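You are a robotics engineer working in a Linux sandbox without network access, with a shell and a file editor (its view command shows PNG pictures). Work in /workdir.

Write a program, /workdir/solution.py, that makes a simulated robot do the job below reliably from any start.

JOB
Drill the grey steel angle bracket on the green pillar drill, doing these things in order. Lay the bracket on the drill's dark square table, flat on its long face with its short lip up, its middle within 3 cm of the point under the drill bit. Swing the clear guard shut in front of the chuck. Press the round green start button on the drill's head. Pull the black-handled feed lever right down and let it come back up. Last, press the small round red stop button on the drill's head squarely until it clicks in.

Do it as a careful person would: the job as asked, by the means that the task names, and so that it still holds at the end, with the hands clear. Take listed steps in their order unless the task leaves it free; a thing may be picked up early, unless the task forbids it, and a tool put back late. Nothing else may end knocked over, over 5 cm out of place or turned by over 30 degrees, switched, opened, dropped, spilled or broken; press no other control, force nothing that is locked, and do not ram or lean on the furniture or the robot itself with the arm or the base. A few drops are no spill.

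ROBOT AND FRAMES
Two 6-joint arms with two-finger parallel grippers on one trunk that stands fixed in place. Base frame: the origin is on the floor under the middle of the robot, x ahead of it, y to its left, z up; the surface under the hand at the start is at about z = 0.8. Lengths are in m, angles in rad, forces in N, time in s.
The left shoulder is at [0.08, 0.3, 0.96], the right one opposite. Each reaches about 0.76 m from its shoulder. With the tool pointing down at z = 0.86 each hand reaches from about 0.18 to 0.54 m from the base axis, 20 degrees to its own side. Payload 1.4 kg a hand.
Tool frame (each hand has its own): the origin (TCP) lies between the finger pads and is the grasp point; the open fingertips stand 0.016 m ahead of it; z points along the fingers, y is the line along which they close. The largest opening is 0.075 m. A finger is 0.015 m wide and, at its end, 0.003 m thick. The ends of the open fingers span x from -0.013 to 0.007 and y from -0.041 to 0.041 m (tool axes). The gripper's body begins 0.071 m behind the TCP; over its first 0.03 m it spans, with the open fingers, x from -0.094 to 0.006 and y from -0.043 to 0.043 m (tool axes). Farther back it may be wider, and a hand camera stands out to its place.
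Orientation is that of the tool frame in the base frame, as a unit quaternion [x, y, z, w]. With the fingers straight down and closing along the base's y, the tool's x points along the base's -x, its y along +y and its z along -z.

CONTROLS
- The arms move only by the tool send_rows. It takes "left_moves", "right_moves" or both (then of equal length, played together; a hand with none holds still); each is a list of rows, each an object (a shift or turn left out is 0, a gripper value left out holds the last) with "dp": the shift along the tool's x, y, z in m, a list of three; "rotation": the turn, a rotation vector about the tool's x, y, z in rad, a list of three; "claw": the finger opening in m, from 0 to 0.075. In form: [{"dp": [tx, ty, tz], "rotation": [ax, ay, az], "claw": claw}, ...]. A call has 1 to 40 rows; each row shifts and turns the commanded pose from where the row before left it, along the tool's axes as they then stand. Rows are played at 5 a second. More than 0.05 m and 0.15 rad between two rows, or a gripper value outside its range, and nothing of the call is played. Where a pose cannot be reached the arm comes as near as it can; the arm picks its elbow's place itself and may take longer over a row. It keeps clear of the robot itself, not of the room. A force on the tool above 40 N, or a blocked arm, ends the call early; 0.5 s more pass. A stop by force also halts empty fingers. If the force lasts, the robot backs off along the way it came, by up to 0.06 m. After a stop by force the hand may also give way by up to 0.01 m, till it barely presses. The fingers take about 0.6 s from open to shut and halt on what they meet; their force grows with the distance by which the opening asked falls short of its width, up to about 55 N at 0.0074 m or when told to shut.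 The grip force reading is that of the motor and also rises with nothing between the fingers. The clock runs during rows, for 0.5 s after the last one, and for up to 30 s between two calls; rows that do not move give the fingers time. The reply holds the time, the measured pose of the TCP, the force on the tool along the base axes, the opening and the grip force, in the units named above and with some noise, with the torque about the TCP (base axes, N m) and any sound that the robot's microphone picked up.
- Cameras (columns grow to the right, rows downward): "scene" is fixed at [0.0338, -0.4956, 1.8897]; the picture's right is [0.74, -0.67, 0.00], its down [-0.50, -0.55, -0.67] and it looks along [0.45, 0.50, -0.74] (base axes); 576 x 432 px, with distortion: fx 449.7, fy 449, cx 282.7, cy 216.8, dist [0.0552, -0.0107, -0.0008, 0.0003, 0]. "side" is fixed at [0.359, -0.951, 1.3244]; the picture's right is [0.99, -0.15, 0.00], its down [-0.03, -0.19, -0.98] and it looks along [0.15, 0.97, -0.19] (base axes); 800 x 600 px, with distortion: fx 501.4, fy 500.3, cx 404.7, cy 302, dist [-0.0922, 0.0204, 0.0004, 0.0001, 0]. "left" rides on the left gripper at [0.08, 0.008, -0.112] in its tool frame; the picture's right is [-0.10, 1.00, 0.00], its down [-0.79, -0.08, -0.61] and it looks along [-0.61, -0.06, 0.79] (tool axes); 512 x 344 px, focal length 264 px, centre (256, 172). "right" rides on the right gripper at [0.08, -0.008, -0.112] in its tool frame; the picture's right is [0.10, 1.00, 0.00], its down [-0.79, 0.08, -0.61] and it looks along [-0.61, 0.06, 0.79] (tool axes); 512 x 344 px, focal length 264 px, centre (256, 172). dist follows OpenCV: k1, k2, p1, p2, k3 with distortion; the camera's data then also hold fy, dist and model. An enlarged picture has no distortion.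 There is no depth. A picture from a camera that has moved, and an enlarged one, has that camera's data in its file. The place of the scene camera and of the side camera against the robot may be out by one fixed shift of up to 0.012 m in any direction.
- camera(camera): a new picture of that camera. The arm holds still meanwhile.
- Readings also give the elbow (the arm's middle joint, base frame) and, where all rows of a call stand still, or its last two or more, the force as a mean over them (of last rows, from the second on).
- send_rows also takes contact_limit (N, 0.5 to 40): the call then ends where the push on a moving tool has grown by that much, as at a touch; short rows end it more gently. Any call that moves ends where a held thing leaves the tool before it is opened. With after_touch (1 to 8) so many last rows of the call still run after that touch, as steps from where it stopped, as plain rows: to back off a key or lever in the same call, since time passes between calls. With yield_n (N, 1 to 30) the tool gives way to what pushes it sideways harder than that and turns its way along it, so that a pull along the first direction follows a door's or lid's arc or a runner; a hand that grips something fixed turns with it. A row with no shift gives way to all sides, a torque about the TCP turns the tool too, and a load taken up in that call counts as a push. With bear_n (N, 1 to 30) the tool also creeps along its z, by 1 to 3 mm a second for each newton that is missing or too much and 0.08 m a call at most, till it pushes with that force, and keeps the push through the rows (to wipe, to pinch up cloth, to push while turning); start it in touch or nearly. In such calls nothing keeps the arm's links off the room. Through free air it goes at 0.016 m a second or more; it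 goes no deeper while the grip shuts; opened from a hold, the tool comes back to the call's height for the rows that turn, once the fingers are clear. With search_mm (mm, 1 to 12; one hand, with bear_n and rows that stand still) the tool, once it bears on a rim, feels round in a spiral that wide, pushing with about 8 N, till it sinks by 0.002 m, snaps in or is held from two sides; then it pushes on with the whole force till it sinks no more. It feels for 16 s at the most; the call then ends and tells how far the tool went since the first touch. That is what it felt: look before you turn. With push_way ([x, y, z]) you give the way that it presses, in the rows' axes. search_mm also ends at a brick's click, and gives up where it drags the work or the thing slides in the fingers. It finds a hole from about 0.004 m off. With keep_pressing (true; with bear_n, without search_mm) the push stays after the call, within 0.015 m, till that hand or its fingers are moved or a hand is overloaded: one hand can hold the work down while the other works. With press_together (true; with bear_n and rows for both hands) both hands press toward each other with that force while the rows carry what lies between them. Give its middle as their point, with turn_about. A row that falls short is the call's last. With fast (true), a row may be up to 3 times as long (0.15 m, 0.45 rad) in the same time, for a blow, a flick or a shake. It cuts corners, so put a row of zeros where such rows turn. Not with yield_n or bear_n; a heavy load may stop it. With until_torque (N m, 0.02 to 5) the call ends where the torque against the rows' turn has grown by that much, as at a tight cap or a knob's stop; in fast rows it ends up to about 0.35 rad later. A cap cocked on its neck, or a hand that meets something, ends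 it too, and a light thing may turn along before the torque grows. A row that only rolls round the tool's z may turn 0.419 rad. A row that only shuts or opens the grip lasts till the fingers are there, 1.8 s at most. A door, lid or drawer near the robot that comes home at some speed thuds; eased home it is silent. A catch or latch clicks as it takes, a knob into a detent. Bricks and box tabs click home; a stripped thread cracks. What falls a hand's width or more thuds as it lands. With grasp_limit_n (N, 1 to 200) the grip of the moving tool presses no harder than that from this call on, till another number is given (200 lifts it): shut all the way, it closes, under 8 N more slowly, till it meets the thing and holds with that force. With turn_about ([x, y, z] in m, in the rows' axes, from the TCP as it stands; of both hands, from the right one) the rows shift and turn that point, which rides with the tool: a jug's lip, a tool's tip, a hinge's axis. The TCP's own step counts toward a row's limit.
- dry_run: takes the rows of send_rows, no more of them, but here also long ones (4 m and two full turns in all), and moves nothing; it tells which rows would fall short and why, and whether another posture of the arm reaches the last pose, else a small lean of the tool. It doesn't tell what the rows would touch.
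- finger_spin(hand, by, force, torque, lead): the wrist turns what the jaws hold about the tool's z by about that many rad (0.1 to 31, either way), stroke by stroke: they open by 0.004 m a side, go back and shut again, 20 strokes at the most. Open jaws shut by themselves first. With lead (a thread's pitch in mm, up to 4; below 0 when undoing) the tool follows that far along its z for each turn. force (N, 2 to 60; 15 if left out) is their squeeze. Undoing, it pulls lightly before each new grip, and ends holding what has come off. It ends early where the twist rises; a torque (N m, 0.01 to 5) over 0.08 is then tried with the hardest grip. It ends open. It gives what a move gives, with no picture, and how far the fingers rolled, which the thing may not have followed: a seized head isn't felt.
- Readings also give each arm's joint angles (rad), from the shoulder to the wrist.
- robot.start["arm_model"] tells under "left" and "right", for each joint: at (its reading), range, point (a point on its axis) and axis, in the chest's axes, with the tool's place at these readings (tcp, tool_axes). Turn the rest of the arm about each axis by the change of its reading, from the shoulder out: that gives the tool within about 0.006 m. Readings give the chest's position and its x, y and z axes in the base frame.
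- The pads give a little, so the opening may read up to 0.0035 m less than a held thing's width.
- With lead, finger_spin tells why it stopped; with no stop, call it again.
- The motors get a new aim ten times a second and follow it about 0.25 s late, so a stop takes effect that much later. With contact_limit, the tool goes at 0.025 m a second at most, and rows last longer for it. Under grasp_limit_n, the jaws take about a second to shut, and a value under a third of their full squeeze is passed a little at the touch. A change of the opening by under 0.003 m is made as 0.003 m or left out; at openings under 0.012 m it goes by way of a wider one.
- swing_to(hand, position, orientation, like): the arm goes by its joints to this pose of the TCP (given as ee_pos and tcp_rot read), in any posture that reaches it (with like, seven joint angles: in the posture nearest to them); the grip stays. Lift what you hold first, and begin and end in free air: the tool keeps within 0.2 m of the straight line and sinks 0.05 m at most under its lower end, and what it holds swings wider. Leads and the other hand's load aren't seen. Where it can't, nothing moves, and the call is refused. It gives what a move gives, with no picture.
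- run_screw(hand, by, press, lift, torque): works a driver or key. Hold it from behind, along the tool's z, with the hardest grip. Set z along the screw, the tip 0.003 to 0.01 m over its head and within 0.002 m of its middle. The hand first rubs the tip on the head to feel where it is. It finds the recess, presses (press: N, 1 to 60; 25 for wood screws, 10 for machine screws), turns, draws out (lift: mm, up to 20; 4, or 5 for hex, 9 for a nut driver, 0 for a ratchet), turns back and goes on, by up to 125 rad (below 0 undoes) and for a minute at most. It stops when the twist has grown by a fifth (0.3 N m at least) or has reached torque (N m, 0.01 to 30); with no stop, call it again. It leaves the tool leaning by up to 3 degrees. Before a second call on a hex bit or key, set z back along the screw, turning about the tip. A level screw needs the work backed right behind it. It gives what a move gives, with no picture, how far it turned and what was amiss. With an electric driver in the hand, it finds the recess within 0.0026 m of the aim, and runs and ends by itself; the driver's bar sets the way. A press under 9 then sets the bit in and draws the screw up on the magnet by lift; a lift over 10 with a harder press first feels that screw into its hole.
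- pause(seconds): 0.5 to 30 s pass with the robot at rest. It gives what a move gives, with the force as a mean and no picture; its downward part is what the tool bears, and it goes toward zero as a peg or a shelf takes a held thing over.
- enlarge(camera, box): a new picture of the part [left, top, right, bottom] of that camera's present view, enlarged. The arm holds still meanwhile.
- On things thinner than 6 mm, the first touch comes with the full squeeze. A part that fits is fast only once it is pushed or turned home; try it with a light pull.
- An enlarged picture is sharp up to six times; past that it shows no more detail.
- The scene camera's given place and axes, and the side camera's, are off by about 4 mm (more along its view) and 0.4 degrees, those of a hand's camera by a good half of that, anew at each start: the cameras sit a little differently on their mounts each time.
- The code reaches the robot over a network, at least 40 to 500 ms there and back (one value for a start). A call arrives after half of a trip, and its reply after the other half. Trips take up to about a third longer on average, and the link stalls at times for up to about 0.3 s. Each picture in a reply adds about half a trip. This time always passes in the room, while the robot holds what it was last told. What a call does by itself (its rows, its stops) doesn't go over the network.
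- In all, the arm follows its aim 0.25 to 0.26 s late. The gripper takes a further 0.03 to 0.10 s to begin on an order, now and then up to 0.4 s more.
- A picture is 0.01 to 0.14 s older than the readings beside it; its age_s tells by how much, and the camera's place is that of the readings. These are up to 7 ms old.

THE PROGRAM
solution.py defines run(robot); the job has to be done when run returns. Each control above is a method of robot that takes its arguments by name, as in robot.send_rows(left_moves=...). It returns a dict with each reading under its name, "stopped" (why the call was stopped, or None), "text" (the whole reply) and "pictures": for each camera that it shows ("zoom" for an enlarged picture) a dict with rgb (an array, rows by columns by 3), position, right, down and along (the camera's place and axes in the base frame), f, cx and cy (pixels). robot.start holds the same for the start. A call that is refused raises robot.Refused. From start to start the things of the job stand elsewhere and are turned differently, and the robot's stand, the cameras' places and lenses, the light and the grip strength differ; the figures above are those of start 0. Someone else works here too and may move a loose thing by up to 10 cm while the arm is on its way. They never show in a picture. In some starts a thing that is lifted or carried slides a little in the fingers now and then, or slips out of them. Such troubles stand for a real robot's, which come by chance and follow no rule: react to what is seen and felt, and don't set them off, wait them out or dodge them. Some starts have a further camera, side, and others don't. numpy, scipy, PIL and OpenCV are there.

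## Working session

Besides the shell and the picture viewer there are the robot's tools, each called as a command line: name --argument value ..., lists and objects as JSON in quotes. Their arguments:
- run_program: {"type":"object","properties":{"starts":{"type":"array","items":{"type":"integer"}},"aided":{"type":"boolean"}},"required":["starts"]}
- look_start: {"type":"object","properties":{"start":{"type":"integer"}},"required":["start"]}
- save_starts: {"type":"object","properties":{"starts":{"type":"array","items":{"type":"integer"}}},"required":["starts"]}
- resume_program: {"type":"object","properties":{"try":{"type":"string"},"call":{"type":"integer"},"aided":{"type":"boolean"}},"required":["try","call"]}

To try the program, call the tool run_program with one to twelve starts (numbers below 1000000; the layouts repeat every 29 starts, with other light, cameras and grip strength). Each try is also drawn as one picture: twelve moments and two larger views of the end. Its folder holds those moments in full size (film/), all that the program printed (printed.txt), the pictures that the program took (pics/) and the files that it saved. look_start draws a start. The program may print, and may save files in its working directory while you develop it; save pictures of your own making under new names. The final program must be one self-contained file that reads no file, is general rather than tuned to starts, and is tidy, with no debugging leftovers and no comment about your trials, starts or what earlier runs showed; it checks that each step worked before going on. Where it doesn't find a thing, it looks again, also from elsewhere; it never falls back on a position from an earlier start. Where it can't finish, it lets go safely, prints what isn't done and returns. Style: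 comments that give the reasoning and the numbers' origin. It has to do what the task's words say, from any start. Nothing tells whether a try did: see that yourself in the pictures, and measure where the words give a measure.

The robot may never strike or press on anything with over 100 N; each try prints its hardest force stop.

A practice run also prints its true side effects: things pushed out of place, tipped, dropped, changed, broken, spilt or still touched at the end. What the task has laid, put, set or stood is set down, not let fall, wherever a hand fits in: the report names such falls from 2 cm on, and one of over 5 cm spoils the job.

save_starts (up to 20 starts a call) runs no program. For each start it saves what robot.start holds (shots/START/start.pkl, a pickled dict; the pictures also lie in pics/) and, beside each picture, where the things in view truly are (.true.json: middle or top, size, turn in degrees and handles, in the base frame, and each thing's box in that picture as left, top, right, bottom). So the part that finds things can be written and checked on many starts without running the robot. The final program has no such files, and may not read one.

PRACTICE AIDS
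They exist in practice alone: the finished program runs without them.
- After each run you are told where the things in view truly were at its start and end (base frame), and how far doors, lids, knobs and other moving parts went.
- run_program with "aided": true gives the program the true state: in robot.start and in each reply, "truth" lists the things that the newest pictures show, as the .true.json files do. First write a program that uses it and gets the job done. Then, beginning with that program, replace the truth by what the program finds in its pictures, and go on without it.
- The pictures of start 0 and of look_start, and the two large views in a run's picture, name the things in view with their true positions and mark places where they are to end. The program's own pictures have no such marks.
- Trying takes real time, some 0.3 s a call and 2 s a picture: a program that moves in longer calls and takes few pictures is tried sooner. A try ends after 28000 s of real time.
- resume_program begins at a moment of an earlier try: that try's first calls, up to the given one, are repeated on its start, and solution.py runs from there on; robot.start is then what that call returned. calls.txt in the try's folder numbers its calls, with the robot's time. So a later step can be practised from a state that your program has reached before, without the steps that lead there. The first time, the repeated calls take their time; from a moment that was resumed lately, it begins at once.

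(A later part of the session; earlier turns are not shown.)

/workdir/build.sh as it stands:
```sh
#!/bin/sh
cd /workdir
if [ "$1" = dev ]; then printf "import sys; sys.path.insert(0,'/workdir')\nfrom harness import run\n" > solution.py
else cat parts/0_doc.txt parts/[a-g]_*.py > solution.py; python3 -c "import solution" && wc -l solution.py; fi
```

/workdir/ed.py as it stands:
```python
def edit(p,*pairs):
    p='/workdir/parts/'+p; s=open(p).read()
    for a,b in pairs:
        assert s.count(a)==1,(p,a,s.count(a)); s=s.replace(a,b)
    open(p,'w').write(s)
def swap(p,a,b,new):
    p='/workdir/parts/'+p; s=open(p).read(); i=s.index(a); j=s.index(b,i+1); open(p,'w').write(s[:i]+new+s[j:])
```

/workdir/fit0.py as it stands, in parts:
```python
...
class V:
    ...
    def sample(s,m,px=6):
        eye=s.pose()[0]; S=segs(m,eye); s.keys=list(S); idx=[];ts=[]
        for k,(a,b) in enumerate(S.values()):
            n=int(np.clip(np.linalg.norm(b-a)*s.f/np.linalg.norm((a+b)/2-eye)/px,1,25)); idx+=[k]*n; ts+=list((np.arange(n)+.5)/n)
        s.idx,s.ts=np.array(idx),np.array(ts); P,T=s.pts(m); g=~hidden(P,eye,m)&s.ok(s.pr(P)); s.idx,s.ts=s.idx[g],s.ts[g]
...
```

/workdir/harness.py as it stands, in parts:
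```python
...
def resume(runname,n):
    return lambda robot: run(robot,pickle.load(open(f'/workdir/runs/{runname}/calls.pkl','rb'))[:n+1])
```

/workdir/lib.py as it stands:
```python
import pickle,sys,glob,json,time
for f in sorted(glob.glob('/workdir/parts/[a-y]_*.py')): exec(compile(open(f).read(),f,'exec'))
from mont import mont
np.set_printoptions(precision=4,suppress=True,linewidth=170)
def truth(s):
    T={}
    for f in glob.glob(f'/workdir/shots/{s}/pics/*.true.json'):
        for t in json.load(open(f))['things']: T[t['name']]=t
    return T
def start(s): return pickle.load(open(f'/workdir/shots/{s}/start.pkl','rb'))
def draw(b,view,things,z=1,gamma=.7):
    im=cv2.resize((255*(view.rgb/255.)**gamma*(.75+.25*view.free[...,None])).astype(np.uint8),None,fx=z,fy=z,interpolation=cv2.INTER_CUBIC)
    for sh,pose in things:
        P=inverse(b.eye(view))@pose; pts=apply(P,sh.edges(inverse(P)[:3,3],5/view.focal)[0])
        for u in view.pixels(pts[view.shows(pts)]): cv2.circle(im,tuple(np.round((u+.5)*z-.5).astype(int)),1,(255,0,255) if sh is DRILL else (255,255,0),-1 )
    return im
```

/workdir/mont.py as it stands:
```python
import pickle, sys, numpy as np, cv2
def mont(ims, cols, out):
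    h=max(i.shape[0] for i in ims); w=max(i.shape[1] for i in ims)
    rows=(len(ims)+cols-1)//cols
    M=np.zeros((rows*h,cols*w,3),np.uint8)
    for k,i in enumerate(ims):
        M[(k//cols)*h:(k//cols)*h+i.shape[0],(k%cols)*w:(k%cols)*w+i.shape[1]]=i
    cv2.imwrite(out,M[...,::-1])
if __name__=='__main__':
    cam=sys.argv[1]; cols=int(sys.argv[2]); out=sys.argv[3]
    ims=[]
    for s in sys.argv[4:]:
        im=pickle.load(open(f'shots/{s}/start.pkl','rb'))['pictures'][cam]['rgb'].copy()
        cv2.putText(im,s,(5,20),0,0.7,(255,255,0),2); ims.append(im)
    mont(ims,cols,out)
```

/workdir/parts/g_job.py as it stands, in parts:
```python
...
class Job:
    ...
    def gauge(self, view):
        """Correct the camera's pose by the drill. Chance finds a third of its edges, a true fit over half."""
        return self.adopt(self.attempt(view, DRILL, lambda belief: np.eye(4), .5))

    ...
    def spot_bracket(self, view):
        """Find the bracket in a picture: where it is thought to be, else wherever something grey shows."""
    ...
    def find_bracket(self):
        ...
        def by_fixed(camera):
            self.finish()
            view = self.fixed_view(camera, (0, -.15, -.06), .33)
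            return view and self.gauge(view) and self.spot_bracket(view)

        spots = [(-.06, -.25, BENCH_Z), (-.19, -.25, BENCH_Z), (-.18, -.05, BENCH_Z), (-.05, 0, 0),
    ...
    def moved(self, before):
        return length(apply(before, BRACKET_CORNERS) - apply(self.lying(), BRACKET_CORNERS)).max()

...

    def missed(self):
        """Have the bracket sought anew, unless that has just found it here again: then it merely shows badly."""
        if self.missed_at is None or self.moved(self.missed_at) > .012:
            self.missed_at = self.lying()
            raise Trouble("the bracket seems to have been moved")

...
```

```bash
cd /workdir; sed -n 13,30p runs/050_start2952/dev.txt | cut -c1-170; cat > solution.py <<'E'
import sys; sys.path.insert(0,'/workdir')
import lib, harness
h=lib.Job.holds
lib.Job.holds=lambda s,b:{w:e for w,e in h(s,b).items() if not w[3]}
def stop(s): raise KeyboardInterrupt
def sg(s): raise ValueError('end')
lib.Job.shut_guard=sg
run=harness.resume('049_start2952',42)
E
echo; grep -h "push [lr] \[[3-9]" -B1 runs/049_*/dev.txt | grep -o "push . \[.*F.*" | awk 'NR%2==0' | cut -c1-90 | sed 's/  */ /g'
```

```text
   gauge #40 left q0.98 [0.  1.9 3.2] [-2.  8.  8.]
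   gauge #42 left q0.83 [-0.1  0.4  0.2] [0. 2. 0.]
   spot True [0.99, 0.99, 0.97] (-0.030 0.046 0.000 y6) true (-0.030 0.046 0.000 y7 t0)
   gauge #45 right q0.74 [-0.1  0.  -0. ] [ 0.  1. -1.]
   spot True [0.99, 0.86] (-0.031 0.045 0.001 y7) true (-0.030 0.046 0.000 y7 t0)
#45 t110 carry ('right', 0, 74, 0.015) (-0.008 0.000 0.000 y0)
   place [0.99] (-0.031 0.045 0.001 y6) true (-0.030 0.046 0.000 y7 t0)
#59 t128 set_down 
#65 t137 find_bracket 
   gauge #67 right q0.86 [ 0.3 -0.1 -0.2] [-2. -0.  0.]
   spot True [0.98, 0.9] (-0.008 0.002 0.000 y0) true (-0.008 0.003 0.000 y1 t0)
#67 t140 shut_guard 
   gauge #71 left q0.92 [ 0.1 -0.1  0.4] [-1.  0. -1.]
   guard True 90 true 90.0
   creep l #76 [-0.9  0.2  3.2] [ 0.2 -0.2  0.4] trim [-0.2  0.5  0.2 -0.1  0.3  0.1]
   ! 85 ['heard: click']
   gauge #89 left q0.73 [ 0.1 -0.   0.1] [ 1.  0. -0.]
   guard True 0 true 0.0

push l [5. 0. 0.] [-1.9 1. -2.8] [-0.2 0.4 0.5] F [-10.8, 2.3, -3.2]
push l [5. 0. 0.] [-0.1 2.3 0.7] [-0.2 0.4 0.1] F [-10.0, 2.8, -3.6]
push r [5. 0. 0.] [ 2. -3.8 -4.7] [ 1. -0.7 -0.6] F [-8.6, -2.8, -1.7]
push r [5. 0. 0.] [ 1.3 -3.4 -2.3] [ 0.6 -0.7 -0.1] F [-7.3, -1.4, -0.8]
push r [5. 0. 0.] [ 1.5 -3. -1.6] [ 0.5 -0.5 -0.4] F [-9.8, -2.9, -2.2]
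push r [5. 0. 0.] [ 0.8 -2.8 -1.8] [ 0.7 -0.7 -0.4] F [-7.0, -0.3, -0.4]
push l [5. 0. 0.] [-2.1 0.9 -0.5] [-0.2 0.1 -0. ] F [-9.9, 1.6, -3.5]
push l [5. 0. 0.] [-1.2 0.3 -2.8] [-0.1 1.1 1.4] F [-8.3, 1.0, -1.4]
push l [5. 0. 0.] [-1.3 0.2 -1.9] [-0.3 0.2 0.5] F [-11.0, 2.6, -3.5]
push l [5. 0. 0.] [0. 1.3 0.6] [-0.4 0.1 -0. ] F [-5.5, 0.9, 1.1]
push r [5. 0. 0.] [ 0.6 -2.8 -1.5] [ 0.4 0.5 -0.5] F [-5.0, 1.2, 2.4]
push r [5. 0. 0.] [-0.3 -0.9 -3.2] [ 0. 1. -0.8] F [-8.4, -0.7, -1.9]
push r [5. 0. 0.] [ 0.4 -2.9 -1.4] [ 0.7 -0.3 -0.2] F [-6.9, 0.7, 2.5]
push r [5. 0. 0.] [ 0.1 -3.1 -3. ] [ 0.2 -0.5 -0.3] F [-11.0, -3.4, -3.6]
push r [5. 0. 0.] [ 1.3 -2.8 -5.4] [ 0.7 -0.9 -0.3] F [-11.4, -4.4, -3.9]
push r [5. 0. 0.] [ 1.5 -2.8 -1.6] [ 0.4 -0.5 -0.3] F [-8.8, -1.1, -0.6]
push r [5. 0. 0.] [ 0.1 -2.2 -4.2] [ 0.9 -0.7 -0.5] F [-11.2, -4.4, -3.5]
push r [5. 0. 0.] [-0.2 -4. 0.5] [ 0.5 -0.5 -0.3] F [-12.3, -3.5, -2.9]
push r [5. 0. 0.] [ 0.3 -2.3 -2.2] [ 0.6 0.3 -0.2] F [-5.4, 1.3, 1.2]
push r [5. 0. 0.] [-1.3 -0.7 -1.6] [ 0.3 0.6 -0.6] F [-7.1, -1.6, -0.6]
push r [5. 0. 0.] [ 2.4 -3.9 -3.7] [ 0.8 -0.8 -0.8] F [-11.3, -5.1, -3.5]
push r [5. 0. 0.] [ 0.6 -3.2 -3.7] [ 0.9 -0.3 -0.3] F [-9.1, -1.7, -1.6]
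push l [5. 0. 0.] [-1.1 0.1 -6.9] [-0.4 0.7 0.7] F [-9.1, 2.8, -4.6]
push l [5. 0. 0.] [ 0.5 2.3 -4.8] [-0.5 0.5 0.5] F [-6.8, 1.9, -2.9]
```

resume_program --try "049_start2952" --call 42 --aided true

```text
start 2952: the program ran to its end; ended at 190 s after 49 calls; force stops 0; side effects: none; picture: runs/051_start2952/film.png
truly, at the start (base frame, m): engine bracket middle [0.591, -0.226, 0.815], turned 90.0 degrees; drill table top [0.7, 0.0, 0.92], turned -90.0 degrees; chuck guard middle [0.683, 0.117, 1.076], turned to 90.0 degrees (shut 0.0, open 100.0); pillar drill start button middle [0.626, 0.028, 1.25], slid to -0.0 (shut 0.0, open 0.004); drill feed lever middle [0.641, -0.089, 1.305], turned to -0.0 degrees (shut 0.0, open 100.0); pillar drill stop button middle [0.626, -0.028, 1.25], slid to -0.0 (shut 0.0, open 0.004); hand tools drawer middle [0.653, -0.2, 0.659], slid to 0.0 (shut 0.0, open 0.359); wire wheel start button middle [0.631, -0.61, 0.86], slid to -0.0 (shut 0.0, open 0.004); pressed parts bin middle [0.72, 0.57, 0.84], turned -90.0 degrees; wire wheel stop button middle [0.631, -0.665, 0.86], slid to -0.0 (shut 0.0, open 0.004)
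truly, at the end (base frame, m): engine bracket middle [0.697, -0.002, 0.935], turned 90.0 degrees; drill table top [0.7, 0.0, 0.92], turned -90.0 degrees; chuck guard middle [0.683, 0.117, 1.076], turned to 90.0 degrees (shut 0.0, open 100.0); pillar drill start button middle [0.626, 0.028, 1.25], slid to -0.0 (shut 0.0, open 0.004); drill feed lever middle [0.641, -0.089, 1.305], turned to -0.0 degrees (shut 0.0, open 100.0); pillar drill stop button middle [0.626, -0.028, 1.25], slid to -0.0 (shut 0.0, open 0.004); drill chuck middle [0.7, 0.0, 1.069], turned to 0.0 degrees (shut 0.0, open 360.0); drill quill middle [0.7, 0.0, 1.143], slid to -0.0 (shut 0.0, open 0.08)
truly, parts that move: chuck guard turns from 0 (shut) to 100 (open) degrees: 90 at the start, 90 to 90 on the way, 90 at the end; pillar drill start button slides from 0 (shut) to 4 (open) mm: -0 at the start, -0 to -0 on the way, -0 at the end; drill feed lever turns from 0 (shut) to 100 (open) degrees: -0 at the start, -0 to -0 on the way, -0 at the end; pillar drill stop button slides from 0 (shut) to 4 (open) mm: -0 at the start, -0 to -0 on the way, -0 at the end; hand tools drawer slides from 0 (shut) to 359 (open) mm: 0 at the start, 0 to 0 on the way, 0 at the end; wire wheel start button slides from 0 (shut) to 4 (open) mm: -0 at the start, -0 to -0 on the way, -0 at the end; wire wheel stop button slides from 0 (shut) to 4 (open) mm: -0 at the start, -0 to -0 on the way, -0 at the end; drill chuck turns from 0 (shut) to 360 (open) degrees: 0 at the start, 0 to 0 on the way, 0 at the end
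['g_job.py", line 743, in repeat', '  File "solution.py", line 6, in sg', 'ValueError: end']
calls 92 t 189.8 cpu 21
```

```bash
cd /workdir; sed -n 15,34p runs/051_start2952/dev.txt | cut -c1-150; grep -n "moved\|spot\|place\|push r a\|carry" runs/049_start3011/dev.txt | cut -c1-130 | head -12
```

```text
   spot True [0.99, 0.99, 0.97] (-0.030 0.046 0.000 y6) true (-0.030 0.046 0.000 y7 t0)
   gauge #44 left q0.95 [ 0.1 -0.1  0. ] [ 2. -2. -3.]
   spot True [1.0, 0.85] (-0.033 0.046 0.000 y6) true (-0.030 0.046 0.000 y7 t0)
#44 t97 push left at [-0.034 -0.036] 2cm to (-0.021 0.048 0.000 y21) p50 r45
   place [0.98] (-0.033 0.046 0.000 y6) true (-0.030 0.046 0.000 y7 t0)
    lag -2,1,0 -4,-1,0 -3,-1,0 -2,0,0
#60 t119 find_bracket 
   gauge #63 right q0.96 [ 0.3 -0.1 -0.1] [-2.  0. -0.]
   spot True [0.91, 0.86] (-0.023 0.047 0.000 y16) true (-0.022 0.048 0.000 y17 t0)
   gauge #66 left q0.89 [ 0.1 -0.1  0. ] [-1. -0. -2.]
   spot True [0.94, 0.82] (-0.027 0.048 0.001 y16) true (-0.022 0.048 0.000 y17 t0)
#66 t146 carry ('left', 0, 82, 0) (-0.008 0.000 0.000 y0)
   place [0.8] (-0.027 0.048 0.001 y17) true (-0.022 0.048 0.000 y17 t0)
#81 t168 set_down 
#88 t178 find_bracket 
   gauge #91 right q0.88 [ 0.1  0.1 -0. ] [-1. -1. -1.]
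   spot True [0.96, 0.86] (-0.003 -0.002 0.000 y-0) true (-0.003 -0.002 0.000 y0 t0)
#91 t190 shut_guard 
g_job.py", line 777, in run g_job.py", line 743, in repeat   File "solution.py", line 6, in sg ValueError: end
calls 92 t 189.8 cpu 21
4:   spot True [0.76, 0.64, 0.61] (-0.163 -0.020 -0.120 y50) true (-0.141 -0.165 -0.120 y0 t0)
7:   spot False [0.64, 0.63, 0.61] (-0.164 -0.020 -0.120 y50) true (-0.141 -0.165 -0.120 y0 t0)
8:PRINT Trying again: the bracket seems to have been moved
12:   spot True [0.85, 0.85, 0.85] (-0.143 -0.165 -0.120 y-0) true (-0.141 -0.165 -0.120 y0 t0)
14:   spot True [0.97, 0.77] (-0.147 -0.168 -0.119 y-0) true (-0.141 -0.165 -0.120 y0 t0)
16:   place [0.98] (-0.147 -0.167 -0.119 y0) true (-0.141 -0.165 -0.120 y0 t0)
20:   spot True [0.9, 0.79] (-0.191 -0.165 -0.119 y0) true (-0.188 -0.163 -0.120 y0 t0)
22:   spot True [0.99, 0.78] (-0.195 -0.165 -0.119 y-0) true (-0.188 -0.163 -0.120 y0 t0)
23:#40 t73 carry ('right', 0, 74) (-0.008 0.000 0.000 y0)
24:   place [0.77] (-0.195 -0.165 -0.119 y-0) true (-0.188 -0.163 -0.120 y0 t0)
27:   grip [0.99] (-0.058 0.007 0.060 y0) [ 1.6 -2.5  0.1] moved [ 0.1 -0.6  0.2] [1. 0. 2.] true (-0.055 0.006 0.058 y0 t3)
31:   spot True [1.0, 0.9] (-0.005 -0.000 0.000 y1) true (-0.004 0.000 0.000 y1 t0)
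```

```bash
cd /workdir; cat > e49.py <<'E'
from ed import *
edit('g_job.py',
('''            return view and self.gauge(view) and self.spot_bracket(view)
''','''            # From so far off other grey things may fit, so its word does not outweigh a miss from near by.
            return view and self.gauge(view) and self.spot_bracket(view) and not self.missed_here()
'''),
('''    def missed(self):
''','''    def missed_here(self):
        return self.missed_at is not None and self.moved(self.missed_at) < .012

    def missed(self):
'''),
('''        if self.missed_at is None or self.moved(self.missed_at) > .012:
''','''        if not self.missed_here():
'''))
E
python3 e49.py && ./build.sh && cp solution.py keep/v8.py && ./build.sh dev; awk 'length>120' keep/v8.py; python3 -c "
import random; random.seed(5); r=[n for n in random.sample(range(4000,900000),200) if n%29!=28]; print(r[:48]); print([n%29 for n in r[:48]])"
```

```text
1592 solution.py
[657159, 271853, 781820, 379951, 837820, 727985, 886388, 779839, 687704, 559787, 34414, 885168, 492240, 817651, 265150, 684499, 58372, 168470, 122705, 393853, 495854, 262550, 403253, 574174, 110927, 605820, 265442, 17751, 770701, 231257, 431977, 297058, 194920, 806921, 412354, 171357, 802936, 839869, 79425, 149508, 651942, 651445, 470444, 136853, 142664, 5861, 9571, 223630]
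[19, 7, 9, 22, 10, 27, 3, 0, 27, 0, 20, 1, 23, 25, 3, 12, 24, 9, 6, 4, 12, 13, 8, 3, 2, 10, 5, 3, 26, 11, 22, 11, 11, 25, 3, 25, 13, 0, 23, 13, 22, 18, 6, 2, 13, 3, 1, 11]
```

run_program --starts '[657159,271853,781820,379951,837820,727985,886388,779839,34414,885168,817651,684499]' --aided true

```text
start 657159: the program ran to its end; ended at 322 s after 178 calls; force stops 0; side effects: none; picture: runs/052_start657159/film.png
truly, at the start (base frame, m): engine bracket middle [0.64, -0.236, 0.815], turned 90.0 degrees; drill table top [0.7, 0.0, 0.92], turned -90.0 degrees; chuck guard middle [0.683, 0.117, 1.076], turned to 90.0 degrees (shut 0.0, open 100.0); pillar drill start button middle [0.626, 0.028, 1.25], slid to -0.0 (shut 0.0, open 0.004); drill feed lever middle [0.641, -0.089, 1.305], turned to -0.0 degrees (shut 0.0, open 100.0); pillar drill stop button middle [0.626, -0.028, 1.25], slid to -0.0 (shut 0.0, open 0.004); hand tools drawer middle [0.653, -0.2, 0.659], slid to 0.0 (shut 0.0, open 0.359); wire wheel start button middle [0.631, -0.61, 0.86], slid to -0.0 (shut 0.0, open 0.004); pressed parts bin middle [0.72, 0.57, 0.84], turned -90.0 degrees; wire wheel stop button middle [0.631, -0.665, 0.86], slid to -0.0 (shut 0.0, open 0.004)
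truly, at the end (base frame, m): engine bracket middle [0.694, -0.001, 0.935], turned 89.0 degrees; drill table top [0.7, 0.0, 0.92], turned -90.0 degrees; chuck guard middle [0.664, 0.014, 1.076], turned to 0.0 degrees (shut 0.0, open 100.0); pillar drill start button middle [0.626, 0.028, 1.25], slid to -0.0 (shut 0.0, open 0.004); drill feed lever middle [0.641, -0.089, 1.305], turned to -0.0 degrees (shut 0.0, open 100.0); pillar drill stop button middle [0.626, -0.028, 1.25], slid to -0.0 (shut 0.0, open 0.004); wire wheel start button middle [0.631, -0.61, 0.86], slid to -0.0 (shut 0.0, open 0.004)
truly, parts that move: chuck guard turns from 0 (shut) to 100 (open) degrees: 90 at the start, 0 to 90 on the way, 0 at the end; pillar drill start button slides from 0 (shut) to 4 (open) mm: -0 at the start, -0 to 4 on the way, -0 at the end; drill feed lever turns from 0 (shut) to 100 (open) degrees: -0 at the start, -0 to 80.1 on the way, -0 at the end; pillar drill stop button slides from 0 (shut) to 4 (open) mm: -0 at the start, -0 to 4 on the way, -0 at the end; hand tools drawer slides from 0 (shut) to 359 (open) mm: 0 at the start, 0 to 0 on the way, 0 at the end; wire wheel start button slides from 0 (shut) to 4 (open) mm: -0 at the start, -0 to -0 on the way, -0 at the end; wire wheel stop button slides from 0 (shut) to 4 (open) mm: -0 at the start, -0 to -0 on the way, -0 at the end; drill chuck turns from 0 (shut) to 360 (open) degrees: 0 at the start, 0 to 331036 on the way, 331036 at the end
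The bracket is drilled and the drill is stopped.
calls 179 t 321.6 cpu 26

start 271853: the program ran to its end; ended at 270 s after 179 calls; force stops 0; side effects: none; picture: runs/052_start271853/film.png
truly, at the start (base frame, m): engine bracket middle [0.499, -0.345, 0.815], turned 90.0 degrees; drill table top [0.65, -0.05, 0.92], turned -90.0 degrees; chuck guard middle [0.633, 0.067, 1.076], turned to 90.0 degrees (shut 0.0, open 100.0); pillar drill start button middle [0.576, -0.022, 1.25], slid to -0.0 (shut 0.0, open 0.004); drill feed lever middle [0.591, -0.139, 1.305], turned to -0.0 degrees (shut 0.0, open 100.0); pillar drill stop button middle [0.576, -0.078, 1.25], slid to -0.0 (shut 0.0, open 0.004); wire wheel start button middle [0.581, -0.66, 0.86], slid to -0.0 (shut 0.0, open 0.004); wire wheel stop button middle [0.581, -0.715, 0.86], slid to -0.0 (shut 0.0, open 0.004); pressed parts bin middle [0.67, 0.52, 0.84], turned -90.0 degrees
truly, at the end (base frame, m): engine bracket middle [0.644, -0.046, 0.935], turned 91.0 degrees; drill table top [0.65, -0.05, 0.92], turned -90.0 degrees; chuck guard middle [0.614, -0.036, 1.076], turned to 0.0 degrees (shut 0.0, open 100.0); pillar drill start button middle [0.576, -0.022, 1.25], slid to -0.0 (shut 0.0, open 0.004); drill feed lever middle [0.591, -0.139, 1.305], turned to -0.0 degrees (shut 0.0, open 100.0); pillar drill stop button middle [0.576, -0.078, 1.25], slid to -0.0 (shut 0.0, open 0.004); wire wheel start button middle [0.581, -0.66, 0.86], slid to -0.0 (shut 0.0, open 0.004); pressed parts bin middle [0.67, 0.52, 0.84], turned -90.0 degrees
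truly, parts that move: chuck guard turns from 0 (shut) to 100 (open) degrees: 90 at the start, 0 to 90 on the way, 0 at the end; pillar drill start button slides from 0 (shut) to 4 (open) mm: -0 at the start, -0 to 4 on the way, -0 at the end; drill feed lever turns from 0 (shut) to 100 (open) degrees: -0 at the start, -0 to 80.1 on the way, -0 at the end; pillar drill stop button slides from 0 (shut) to 4 (open) mm: -0 at the start, -0 to 4 on the way, -0 at the end; wire wheel start button slides from 0 (shut) to 4 (open) mm: -0 at the start, -0 to -0 on the way, -0 at the end; wire wheel stop button slides from 0 (shut) to 4 (open) mm: -0 at the start, -0 to -0 on the way, -0 at the end; drill chuck turns from 0 (shut) to 360 (open) degrees: 0 at the start, 0 to 298693 on the way, 298693 at the end; drill quill slides from 0 (shut) to 80 (open) mm: -0 at the start, -0 to 64.1 on the way, -0 at the end
The bracket is drilled and the drill is stopped.
calls 180 t 270.4 cpu 19

start 781820: the program ran to its end; ended at 328 s after 181 calls; force stops 0; side effects: none; picture: runs/052_start781820/film.png
truly, at the start (base frame, m): engine bracket middle [0.554, -0.177, 0.815], turned 90.0 degrees; drill table top [0.65, 0.05, 0.92], turned -90.0 degrees; chuck guard middle [0.633, 0.167, 1.076], turned to 90.0 degrees (shut 0.0, open 100.0); pillar drill start button middle [0.576, 0.078, 1.25], slid to -0.0 (shut 0.0, open 0.004); drill feed lever middle [0.591, -0.039, 1.305], turned to -0.0 degrees (shut 0.0, open 100.0); pillar drill stop button middle [0.576, 0.022, 1.25], slid to -0.0 (shut 0.0, open 0.004); wire wheel start button middle [0.581, -0.56, 0.86], slid to -0.0 (shut 0.0, open 0.004); hand tools drawer middle [0.603, -0.15,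 0.659], slid to 0.0 (shut 0.0, open 0.359); drill chuck middle [0.65, 0.05, 1.069], turned to 0.0 degrees (shut 0.0, open 360.0); pressed parts bin middle [0.67, 0.62, 0.84], turned -90.0 degrees; drill quill middle [0.65, 0.05, 1.143], slid to -0.0 (shut 0.0, open 0.08)
truly, at the end (base frame, m): engine bracket middle [0.64, 0.053, 0.935], turned 90.0 degrees; drill table top [0.65, 0.05, 0.92], turned -90.0 degrees; chuck guard middle [0.614, 0.064, 1.076], turned to -0.0 degrees (shut 0.0, open 100.0); pillar drill start button middle [0.576, 0.078, 1.25], slid to -0.0 (shut 0.0, open 0.004); drill feed lever middle [0.591, -0.039, 1.305], turned to -0.0 degrees (shut 0.0, open 100.0); pillar drill stop button middle [0.576, 0.022, 1.25], slid to -0.0 (shut 0.0, open 0.004); wire wheel start button middle [0.581, -0.56, 0.86], slid to -0.0 (shut 0.0, open 0.004); wire wheel stop button middle [0.581, -0.615, 0.86], slid to -0.0 (shut 0.0, open 0.004)
truly, parts that move: chuck guard turns from 0 (shut) to 100 (open) degrees: 90 at the start, -0 to 90 on the way, -0 at the end; pillar drill start button slides from 0 (shut) to 4 (open) mm: -0 at the start, -0 to 4 on the way, -0 at the end; drill feed lever turns from 0 (shut) to 100 (open) degrees: -0 at the start, -0 to 80.1 on the way, -0 at the end; pillar drill stop button slides from 0 (shut) to 4 (open) mm: -0 at the start, -0 to 4 on the way, -0 at the end; wire wheel start button slides from 0 (shut) to 4 (open) mm: -0 at the start, -0 to -0 on the way, -0 at the end; hand tools drawer slides from 0 (shut) to 359 (open) mm: 0 at the start, 0 to 0 on the way, 0 at the end; drill chuck turns from 0 (shut) to 360 (open) degrees: 0 at the start, 0 to 383977 on the way, 383977 at the end; drill quill slides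 from 0 (shut) to 80 (open) mm: -0 at the start, -0 to 64.1 on the way, -0 at the end
The bracket is drilled and the drill is stopped.
calls 182 t 327.6 cpu 19

start 379951: the program ran to its end; ended at 387 s after 232 calls; force stops 0; side effects: none; picture: runs/052_start379951/film.png
truly, at the start (base frame, m): engine bracket middle [0.748, -0.179, 0.815], turned 90.0 degrees; drill table top [0.65, 0.05, 0.92], turned -90.0 degrees; chuck guard middle [0.633, 0.167, 1.076], turned to 90.0 degrees (shut 0.0, open 100.0); pillar drill start button middle [0.576, 0.078, 1.25], slid to -0.0 (shut 0.0, open 0.004); drill feed lever middle [0.591, -0.039, 1.305], turned to -0.0 degrees (shut 0.0, open 100.0); pillar drill stop button middle [0.576, 0.022, 1.25], slid to -0.0 (shut 0.0, open 0.004); wire wheel start button middle [0.581, -0.56, 0.86], slid to -0.0 (shut 0.0, open 0.004); hand tools drawer middle [0.603, -0.15, 0.659], slid to 0.0 (shut 0.0, open 0.359); wire wheel stop button middle [0.581, -0.615, 0.86], slid to -0.0 (shut 0.0, open 0.004); drill chuck middle [0.65, 0.05, 1.069], turned to 0.0 degrees (shut 0.0, open 360.0); pressed parts bin middle [0.67, 0.62, 0.84], turned -90.0 degrees; drill quill middle [0.65, 0.05, 1.143], slid to -0.0 (shut 0.0, open 0.08)
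truly, at the end (base frame, m): engine bracket middle [0.643, 0.05, 0.935], turned 90.0 degrees; drill table top [0.65, 0.05, 0.92], turned -90.0 degrees; chuck guard middle [0.614, 0.064, 1.076], turned to -0.0 degrees (shut 0.0, open 100.0); pillar drill start button middle [0.576, 0.078, 1.25], slid to -0.0 (shut 0.0, open 0.004); drill feed lever middle [0.591, -0.039, 1.305], turned to -0.0 degrees (shut 0.0, open 100.0); pillar drill stop button middle [0.576, 0.022, 1.25], slid to -0.0 (shut 0.0, open 0.004); wire wheel start button middle [0.581, -0.56, 0.86], slid to -0.0 (shut 0.0, open 0.004); wire wheel stop button middle [0.581, -0.615, 0.86], slid to -0.0 (shut 0.0, open 0.004)
truly, parts that move: chuck guard turns from 0 (shut) to 100 (open) degrees: 90 at the start, -0 to 90 on the way, -0 at the end; pillar drill start button slides from 0 (shut) to 4 (open) mm: -0 at the start, -0 to 4 on the way, -0 at the end; drill feed lever turns from 0 (shut) to 100 (open) degrees: -0 at the start, -0 to 80.1 on the way, -0 at the end; pillar drill stop button slides from 0 (shut) to 4 (open) mm: -0 at the start, -0 to 4 on the way, -0 at the end; wire wheel start button slides from 0 (shut) to 4 (open) mm: -0 at the start, -0 to -0 on the way, -0 at the end; hand tools drawer slides from 0 (shut) to 359 (open) mm: 0 at the start, 0 to 0 on the way, 0 at the end; wire wheel stop button slides from 0 (shut) to 4 (open) mm: -0 at the start, -0 to -0 on the way, -0 at the end; drill chuck turns from 0 (shut) to 360 (open) degrees: 0 at the start, 0 to 350958 on the way, 350958 at the end
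The bracket is drilled and the drill is stopped.
calls 233 t 386.8 cpu 27

start 837820: the program ran to its end; ended at 299 s after 153 calls; force stops 0; side effects: none; picture: runs/052_start837820/film.png
truly, at the start (base frame, m): engine bracket middle [0.436, -0.257, 0.815], turned 90.0 degrees; drill table top [0.65, 0.0, 0.92], turned -90.0 degrees; chuck guard middle [0.633, 0.117, 1.076], turned to 90.0 degrees (shut 0.0, open 100.0); pillar drill start button middle [0.576, 0.028, 1.25], slid to -0.0 (shut 0.0, open 0.004); drill feed lever middle [0.591, -0.089, 1.305], turned to -0.0 degrees (shut 0.0, open 100.0); pillar drill stop button middle [0.576, -0.028, 1.25], slid to -0.0 (shut 0.0, open 0.004); hand tools drawer middle [0.603, -0.2, 0.659], slid to 0.0 (shut 0.0, open 0.359); pressed parts bin middle [0.67, 0.57, 0.84], turned -90.0 degrees; drill chuck middle [0.65, 0.0, 1.069], turned to 0.0 degrees (shut 0.0, open 360.0)
truly, at the end (base frame, m): engine bracket middle [0.642, 0.0, 0.935], turned 90.0 degrees; drill table top [0.65, 0.0, 0.92], turned -90.0 degrees; chuck guard middle [0.614, 0.014, 1.076], turned to -0.0 degrees (shut 0.0, open 100.0); pillar drill start button middle [0.576, 0.028, 1.25], slid to -0.0 (shut 0.0, open 0.004); drill feed lever middle [0.591, -0.089, 1.305], turned to -0.0 degrees (shut 0.0, open 100.0); pillar drill stop button middle [0.576, -0.028, 1.25], slid to -0.0 (shut 0.0, open 0.004); wire wheel start button middle [0.581, -0.61, 0.86], slid to -0.0 (shut 0.0, open 0.004); wire wheel stop button middle [0.581, -0.665, 0.86], slid to -0.0 (shut 0.0, open 0.004)
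truly, parts that move: chuck guard turns from 0 (shut) to 100 (open) degrees: 90 at the start, -0 to 90 on the way, -0 at the end; pillar drill start button slides from 0 (shut) to 4 (open) mm: -0 at the start, -0 to 4 on the way, -0 at the end; drill feed lever turns from 0 (shut) to 100 (open) degrees: -0 at the start, -0 to 80.1 on the way, -0 at the end; pillar drill stop button slides from 0 (shut) to 4 (open) mm: -0 at the start, -0 to 4 on the way, -0 at the end; hand tools drawer slides from 0 (shut) to 359 (open) mm: 0 at the start, 0 to 0 on the way, 0 at the end; drill chuck turns from 0 (shut) to 360 (open) degrees: 0 at the start, 0 to 337648 on the way, 337648 at the end; drill quill slides from 0 (shut) to 80 (open) mm: -0 at the start, -0 to 64.1 on the way, -0 at the end; wire wheel start button slides from 0 (shut) to 4 (open) mm: -0 at the start, -0 to -0 on the way, -0 at the end
The bracket is drilled and the drill is stopped.
calls 154 t 298.3 cpu 20

start 727985: the program ran to its end; ended at 364 s after 227 calls; force stops 1, the hardest at 40 N; side effects: none; picture: runs/052_start727985/film.png
truly, at the start (base frame, m): engine bracket middle [0.588, -0.267, 0.815], turned 90.0 degrees; drill table top [0.65, 0.0, 0.92], turned -90.0 degrees; chuck guard middle [0.633, 0.117, 1.076], turned to 90.0 degrees (shut 0.0, open 100.0); pillar drill start button middle [0.576, 0.028, 1.25], slid to -0.0 (shut 0.0, open 0.004); drill feed lever middle [0.591, -0.089, 1.305], turned to -0.0 degrees (shut 0.0, open 100.0); pillar drill stop button middle [0.576, -0.028, 1.25], slid to -0.0 (shut 0.0, open 0.004); hand tools drawer middle [0.603, -0.2, 0.659], slid to 0.0 (shut 0.0, open 0.359); wire wheel start button middle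 [0.581, -0.61, 0.86], slid to -0.0 (shut 0.0, open 0.004); pressed parts bin middle [0.67, 0.57, 0.84], turned -90.0 degrees; wire wheel stop button middle [0.581, -0.665, 0.86], slid to -0.0 (shut 0.0, open 0.004); drill chuck middle [0.65, 0.0, 1.069], turned to 0.0 degrees (shut 0.0, open 360.0)
truly, at the end (base frame, m): engine bracket middle [0.65, 0.0, 0.935], turned 95.0 degrees; drill table top [0.65, 0.0, 0.92], turned -90.0 degrees; chuck guard middle [0.614, 0.014, 1.076], turned to 0.0 degrees (shut 0.0, open 100.0); pillar drill start button middle [0.576, 0.028, 1.25], slid to -0.0 (shut 0.0, open 0.004); drill feed lever middle [0.591, -0.089, 1.305], turned to -0.0 degrees (shut 0.0, open 100.0); pillar drill stop button middle [0.576, -0.028, 1.25], slid to -0.0 (shut 0.0, open 0.004); wire wheel start button middle [0.581, -0.61, 0.86], slid to -0.0 (shut 0.0, open 0.004); wire wheel stop button middle [0.581, -0.665, 0.86], slid to -0.0 (shut 0.0, open 0.004)
truly, parts that move: chuck guard turns from 0 (shut) to 100 (open) degrees: 90 at the start, 0 to 90 on the way, 0 at the end; pillar drill start button slides from 0 (shut) to 4 (open) mm: -0 at the start, -0 to 4 on the way, -0 at the end; drill feed lever turns from 0 (shut) to 100 (open) degrees: -0 at the start, -0 to 83.9 on the way, -0 at the end; pillar drill stop button slides from 0 (shut) to 4 (open) mm: -0 at the start, -0 to 4 on the way, -0 at the end; hand tools drawer slides from 0 (shut) to 359 (open) mm: 0 at the start, 0 to 0 on the way, 0 at the end; wire wheel start button slides from 0 (shut) to 4 (open) mm: -0 at the start, -0 to -0 on the way, -0 at the end; wire wheel stop button slides from 0 (shut) to 4 (open) mm: -0 at the start, -0 to -0 on the way, -0 at the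 end; drill chuck turns from 0 (shut) to 360 (open) degrees: 0 at the start, 0 to 561460 on the way, 561460 at the end
Trying again: the right hand was stopped: stopped in row 5 (right hand): the held thing left the tool; the commanded pose is now the measured one
Trying again: the lever did not come right down
The bracket is drilled and the drill is stopped.
calls 228 t 364.1 cpu 28

start 886388: the program ran to its end; ended at 344 s after 207 calls; force stops 0; side effects: none; picture: runs/052_start886388/film.png
truly, at the start (base frame, m): engine bracket middle [0.754, -0.18, 0.815], turned 90.0 degrees; drill table top [0.65, 0.05, 0.92], turned -90.0 degrees; chuck guard middle [0.633, 0.167, 1.076], turned to 90.0 degrees (shut 0.0, open 100.0); pillar drill start button middle [0.576, 0.078, 1.25], slid to -0.0 (shut 0.0, open 0.004); drill feed lever middle [0.591, -0.039, 1.305], turned to -0.0 degrees (shut 0.0, open 100.0); pillar drill stop button middle [0.576, 0.022, 1.25], slid to -0.0 (shut 0.0, open 0.004); wire wheel start button middle [0.581, -0.56, 0.86], slid to -0.0 (shut 0.0, open 0.004); hand tools drawer middle [0.603, -0.15, 0.659], slid to 0.0 (shut 0.0, open 0.359); drill chuck middle [0.65, 0.05, 1.069], turned to 0.0 degrees (shut 0.0, open 360.0); pressed parts bin middle [0.67, 0.62, 0.84], turned -90.0 degrees; drill quill middle [0.65, 0.05, 1.143], slid to -0.0 (shut 0.0, open 0.08)
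truly, at the end (base frame, m): engine bracket middle [0.643, 0.053, 0.935], turned 90.0 degrees; drill table top [0.65, 0.05, 0.92], turned -90.0 degrees; chuck guard middle [0.614, 0.064, 1.076], turned to -0.0 degrees (shut 0.0, open 100.0); pillar drill start button middle [0.576, 0.078, 1.25], slid to -0.0 (shut 0.0, open 0.004); drill feed lever middle [0.591, -0.039, 1.305], turned to -0.0 degrees (shut 0.0, open 100.0); pillar drill stop button middle [0.576, 0.022, 1.25], slid to -0.0 (shut 0.0, open 0.004); wire wheel start button middle [0.581, -0.56, 0.86], slid to -0.0 (shut 0.0, open 0.004); wire wheel stop button middle [0.581, -0.615, 0.86], slid to -0.0 (shut 0.0, open 0.004)
truly, parts that move: chuck guard turns from 0 (shut) to 100 (open) degrees: 90 at the start, -0 to 90 on the way, -0 at the end; pillar drill start button slides from 0 (shut) to 4 (open) mm: -0 at the start, -0 to 4 on the way, -0 at the end; drill feed lever turns from 0 (shut) to 100 (open) degrees: -0 at the start, -0 to 80.1 on the way, -0 at the end; pillar drill stop button slides from 0 (shut) to 4 (open) mm: -0 at the start, -0 to 4 on the way, -0 at the end; wire wheel start button slides from 0 (shut) to 4 (open) mm: -0 at the start, -0 to -0 on the way, -0 at the end; hand tools drawer slides from 0 (shut) to 359 (open) mm: 0 at the start, 0 to 0 on the way, 0 at the end; drill chuck turns from 0 (shut) to 360 (open) degrees: 0 at the start, 0 to 347900 on the way, 347900 at the end; drill quill slides from 0 (shut) to 80 (open) mm: -0 at the start, -0 to 64 on the way, -0 at the end
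The bracket is drilled and the drill is stopped.
calls 208 t 344.2 cpu 24

start 779839: the program ran to its end; ended at 372 s after 183 calls; force stops 0; side effects: none; picture: runs/052_start779839/film.png
truly, at the start (base frame, m): engine bracket middle [0.699, -0.256, 0.815], turned 90.0 degrees; drill table top [0.65, 0.05, 0.92], turned -90.0 degrees; chuck guard middle [0.633, 0.167, 1.076], turned to 90.0 degrees (shut 0.0, open 100.0); pillar drill start button middle [0.576, 0.078, 1.25], slid to -0.0 (shut 0.0, open 0.004); drill feed lever middle [0.591, -0.039, 1.305], turned to -0.0 degrees (shut 0.0, open 100.0); pillar drill stop button middle [0.576, 0.022, 1.25], slid to -0.0 (shut 0.0, open 0.004); hand tools drawer middle [0.603, -0.15, 0.659], slid to 0.0 (shut 0.0, open 0.359); drill chuck middle [0.65, 0.05, 1.069], turned to 0.0 degrees (shut 0.0, open 360.0); pressed parts bin middle [0.67, 0.62, 0.84], turned -90.0 degrees; drill quill middle [0.65, 0.05, 1.143], slid to -0.0 (shut 0.0, open 0.08)
truly, at the end (base frame, m): engine bracket middle [0.642, 0.051, 0.935], turned 89.0 degrees; drill table top [0.65, 0.05, 0.92], turned -90.0 degrees; chuck guard middle [0.614, 0.064, 1.076], turned to 0.0 degrees (shut 0.0, open 100.0); pillar drill start button middle [0.576, 0.078, 1.25], slid to -0.0 (shut 0.0, open 0.004); drill feed lever middle [0.591, -0.039, 1.305], turned to -0.0 degrees (shut 0.0, open 100.0); pillar drill stop button middle [0.576, 0.022, 1.25], slid to -0.0 (shut 0.0, open 0.004); wire wheel start button middle [0.581, -0.56, 0.86], slid to -0.0 (shut 0.0, open 0.004); wire wheel stop button middle [0.581, -0.615, 0.86], slid to -0.0 (shut 0.0, open 0.004)
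truly, parts that move: chuck guard turns from 0 (shut) to 100 (open) degrees: 90 at the start, 0 to 90 on the way, 0 at the end; pillar drill start button slides from 0 (shut) to 4 (open) mm: -0 at the start, -0 to 4 on the way, -0 at the end; drill feed lever turns from 0 (shut) to 100 (open) degrees: -0 at the start, -0 to 80.1 on the way, -0 at the end; pillar drill stop button slides from 0 (shut) to 4 (open) mm: -0 at the start, -0 to 4 on the way, -0 at the end; hand tools drawer slides from 0 (shut) to 359 (open) mm: 0 at the start, 0 to 0 on the way, 0 at the end; drill chuck turns from 0 (shut) to 360 (open) degrees: 0 at the start, 0 to 423709 on the way, 423709 at the end; drill quill slides from 0 (shut) to 80 (open) mm: -0 at the start, -0 to 64 on the way, -0 at the end; wire wheel start button slides from 0 (shut) to 4 (open) mm: -0 at the start, -0 to -0 on the way, -0 at the end
The bracket is drilled and the drill is stopped.
calls 184 t 371.7 cpu 20

start 34414: the program ran to its end; ended at 320 s after 171 calls; force stops 0; side effects: none; picture: runs/052_start34414/film.png
truly, at the start (base frame, m): engine bracket middle [0.659, -0.322, 0.815], turned 90.0 degrees; drill table top [0.65, -0.05, 0.92], turned -90.0 degrees; chuck guard middle [0.633, 0.067, 1.076], turned to 90.0 degrees (shut 0.0, open 100.0); pillar drill start button middle [0.576, -0.022, 1.25], slid to -0.0 (shut 0.0, open 0.004); drill feed lever middle [0.591, -0.139, 1.305], turned to -0.0 degrees (shut 0.0, open 100.0); pillar drill stop button middle [0.576, -0.078, 1.25], slid to -0.0 (shut 0.0, open 0.004); hand tools drawer middle [0.603, -0.25, 0.659], slid to 0.0 (shut 0.0, open 0.359); pressed parts bin middle [0.67, 0.52, 0.84], turned -90.0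 degrees; drill chuck middle [0.65, -0.05, 1.069], turned to 0.0 degrees (shut 0.0, open 360.0); wire wheel start button middle [0.581, -0.66, 0.86], slid to -0.0 (shut 0.0, open 0.004); drill quill middle [0.65, -0.05, 1.143], slid to -0.0 (shut 0.0, open 0.08)
truly, at the end (base frame, m): engine bracket middle [0.643, -0.044, 0.935], turned 91.0 degrees; drill table top [0.65, -0.05, 0.92], turned -90.0 degrees; chuck guard middle [0.614, -0.036, 1.076], turned to 0.0 degrees (shut 0.0, open 100.0); pillar drill start button middle [0.576, -0.022, 1.25], slid to -0.0 (shut 0.0, open 0.004); drill feed lever middle [0.591, -0.139, 1.305], turned to -0.0 degrees (shut 0.0, open 100.0); pillar drill stop button middle [0.576, -0.078, 1.25], slid to -0.0 (shut 0.0, open 0.004); wire wheel start button middle [0.581, -0.66, 0.86], slid to -0.0 (shut 0.0, open 0.004)
truly, parts that move: chuck guard turns from 0 (shut) to 100 (open) degrees: 90 at the start, -0 to 90 on the way, 0 at the end; pillar drill start button slides from 0 (shut) to 4 (open) mm: -0 at the start, -0 to 4 on the way, -0 at the end; drill feed lever turns from 0 (shut) to 100 (open) degrees: -0 at the start, -0 to 80.1 on the way, -0 at the end; pillar drill stop button slides from 0 (shut) to 4 (open) mm: -0 at the start, -0 to 4 on the way, -0 at the end; hand tools drawer slides from 0 (shut) to 359 (open) mm: 0 at the start, 0 to 0 on the way, 0 at the end; drill chuck turns from 0 (shut) to 360 (open) degrees: 0 at the start, 0 to 365238 on the way, 365238 at the end; wire wheel start button slides from 0 (shut) to 4 (open) mm: -0 at the start, -0 to -0 on the way, -0 at the end; drill quill slides from 0 (shut) to 80 (open) mm: -0 at the start, -0 to 64.1 on the way, -0 at the end
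The bracket is drilled and the drill is stopped.
calls 172 t 319.4 cpu 18

start 885168: the program ran to its end; ended at 406 s after 224 calls; force stops 0; side effects: none; picture: runs/052_start885168/film.png
truly, at the start (base frame, m): engine bracket middle [0.671, -0.176, 0.815], turned 90.0 degrees; drill table top [0.7, 0.0, 0.92], turned -90.0 degrees; chuck guard middle [0.683, 0.117, 1.076], turned to 90.0 degrees (shut 0.0, open 100.0); pillar drill start button middle [0.626, 0.028, 1.25], slid to -0.0 (shut 0.0, open 0.004); drill feed lever middle [0.641, -0.089, 1.305], turned to -0.0 degrees (shut 0.0, open 100.0); pillar drill stop button middle [0.626, -0.028, 1.25], slid to -0.0 (shut 0.0, open 0.004); hand tools drawer middle [0.653, -0.2, 0.659], slid to 0.0 (shut 0.0, open 0.359); pressed parts bin middle [0.72, 0.57, 0.84], turned -90.0 degrees
truly, at the end (base frame, m): engine bracket middle [0.69, 0.001, 0.935], turned 90.0 degrees; drill table top [0.7, 0.0, 0.92], turned -90.0 degrees; chuck guard middle [0.664, 0.014, 1.076], turned to 0.0 degrees (shut 0.0, open 100.0); pillar drill start button middle [0.626, 0.028, 1.25], slid to -0.0 (shut 0.0, open 0.004); drill feed lever middle [0.641, -0.089, 1.305], turned to -0.0 degrees (shut 0.0, open 100.0); pillar drill stop button middle [0.626, -0.028, 1.25], slid to -0.0 (shut 0.0, open 0.004)
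truly, parts that move: chuck guard turns from 0 (shut) to 100 (open) degrees: 90 at the start, 0 to 90 on the way, 0 at the end; pillar drill start button slides from 0 (shut) to 4 (open) mm: -0 at the start, -0 to 4 on the way, -0 at the end; drill feed lever turns from 0 (shut) to 100 (open) degrees: -0 at the start, -0 to 80.1 on the way, -0 at the end; pillar drill stop button slides from 0 (shut) to 4 (open) mm: -0 at the start, -0 to 4 on the way, -0 at the end; hand tools drawer slides from 0 (shut) to 359 (open) mm: 0 at the start, 0 to 0 on the way, 0 at the end; drill chuck turns from 0 (shut) to 360 (open) degrees: 0 at the start, 0 to 347852 on the way, 347852 at the end; drill quill slides from 0 (shut) to 80 (open) mm: -0 at the start, -0 to 64.1 on the way, -0 at the end; wire wheel start button slides from 0 (shut) to 4 (open) mm: -0 at the start, -0 to -0 on the way, -0 at the end
The bracket is drilled and the drill is stopped.
calls 225 t 406.0 cpu 31

start 817651: the program ran to its end; ended at 339 s after 183 calls; force stops 0; side effects: none; picture: runs/052_start817651/film.png
truly, at the start (base frame, m): engine bracket middle [0.61, -0.201, 0.815], turned 90.0 degrees; drill table top [0.7, 0.05, 0.92], turned -90.0 degrees; chuck guard middle [0.683, 0.167, 1.076], turned to 90.0 degrees (shut 0.0, open 100.0); pillar drill start button middle [0.626, 0.078, 1.25], slid to -0.0 (shut 0.0, open 0.004); drill feed lever middle [0.641, -0.039, 1.305], turned to -0.0 degrees (shut 0.0, open 100.0); pillar drill stop button middle [0.626, 0.022, 1.25], slid to -0.0 (shut 0.0, open 0.004); hand tools drawer middle [0.653, -0.15, 0.659], slid to 0.0 (shut 0.0, open 0.359); drill chuck middle [0.7, 0.05, 1.069], turned to 0.0 degrees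 (shut 0.0, open 360.0)
truly, at the end (base frame, m): engine bracket middle [0.692, 0.051, 0.935], turned 90.0 degrees; drill table top [0.7, 0.05, 0.92], turned -90.0 degrees; chuck guard middle [0.664, 0.064, 1.076], turned to 0.0 degrees (shut 0.0, open 100.0); pillar drill start button middle [0.626, 0.078, 1.25], slid to -0.0 (shut 0.0, open 0.004); drill feed lever middle [0.641, -0.039, 1.305], turned to -0.0 degrees (shut 0.0, open 100.0); pillar drill stop button middle [0.626, 0.022, 1.25], slid to -0.0 (shut 0.0, open 0.004); wire wheel start button middle [0.631, -0.56, 0.86], slid to -0.0 (shut 0.0, open 0.004); wire wheel stop button middle [0.631, -0.615, 0.86], slid to -0.0 (shut 0.0, open 0.004)
truly, parts that move: chuck guard turns from 0 (shut) to 100 (open) degrees: 90 at the start, 0 to 90 on the way, 0 at the end; pillar drill start button slides from 0 (shut) to 4 (open) mm: -0 at the start, -0 to 4 on the way, -0 at the end; drill feed lever turns from 0 (shut) to 100 (open) degrees: -0 at the start, -0 to 80.1 on the way, -0 at the end; pillar drill stop button slides from 0 (shut) to 4 (open) mm: -0 at the start, -0 to 4 on the way, -0 at the end; hand tools drawer slides from 0 (shut) to 359 (open) mm: 0 at the start, 0 to 0 on the way, 0 at the end; drill chuck turns from 0 (shut) to 360 (open) degrees: 0 at the start, 0 to 348746 on the way, 348746 at the end; drill quill slides from 0 (shut) to 80 (open) mm: -0 at the start, -0 to 64.1 on the way, -0 at the end; wire wheel start button slides from 0 (shut) to 4 (open) mm: -0 at the start, -0 to -0 on the way, -0 at the end
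The bracket is drilled and the drill is stopped.
calls 184 t 339.2 cpu 24

start 684499: the program ran to its end; ended at 373 s after 240 calls; force stops 0; side effects: none; picture: runs/052_start684499/film.png
truly, at the start (base frame, m): engine bracket middle [0.642, -0.172, 0.815], turned 90.0 degrees; drill table top [0.7, 0.0, 0.92], turned -90.0 degrees; chuck guard middle [0.683, 0.117, 1.076], turned to 90.0 degrees (shut 0.0, open 100.0); pillar drill start button middle [0.626, 0.028, 1.25], slid to -0.0 (shut 0.0, open 0.004); drill feed lever middle [0.641, -0.089, 1.305], turned to -0.0 degrees (shut 0.0, open 100.0); pillar drill stop button middle [0.626, -0.028, 1.25], slid to -0.0 (shut 0.0, open 0.004); hand tools drawer middle [0.653, -0.2, 0.659], slid to 0.0 (shut 0.0, open 0.359); pressed parts bin middle [0.72, 0.57, 0.84], turned -90.0 degrees
truly, at the end (base frame, m): engine bracket middle [0.693, -0.001, 0.935], turned 90.0 degrees; drill table top [0.7, 0.0, 0.92], turned -90.0 degrees; chuck guard middle [0.664, 0.014, 1.076], turned to 0.0 degrees (shut 0.0, open 100.0); pillar drill start button middle [0.626, 0.028, 1.25], slid to -0.0 (shut 0.0, open 0.004); drill feed lever middle [0.641, -0.089, 1.305], turned to -0.0 degrees (shut 0.0, open 100.0); pillar drill stop button middle [0.626, -0.028, 1.25], slid to -0.0 (shut 0.0, open 0.004)
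truly, parts that move: chuck guard turns from 0 (shut) to 100 (open) degrees: 90 at the start, 0 to 90 on the way, 0 at the end; pillar drill start button slides from 0 (shut) to 4 (open) mm: -0 at the start, -0 to 4 on the way, -0 at the end; drill feed lever turns from 0 (shut) to 100 (open) degrees: -0 at the start, -0 to 80.1 on the way, -0 at the end; pillar drill stop button slides from 0 (shut) to 4 (open) mm: -0 at the start, -0 to 4 on the way, -0 at the end; hand tools drawer slides from 0 (shut) to 359 (open) mm: 0 at the start, 0 to 0 on the way, 0 at the end; drill chuck turns from 0 (shut) to 360 (open) degrees: 0 at the start, 0 to 305359 on the way, 305359 at the end; drill quill slides from 0 (shut) to 80 (open) mm: -0 at the start, -0 to 64.1 on the way, -0 at the end; wire wheel start button slides from 0 (shut) to 4 (open) mm: -0 at the start, -0 to -0 on the way, -0 at the end
The bracket is drilled and the drill is stopped.
calls 241 t 373.3 cpu 28
```

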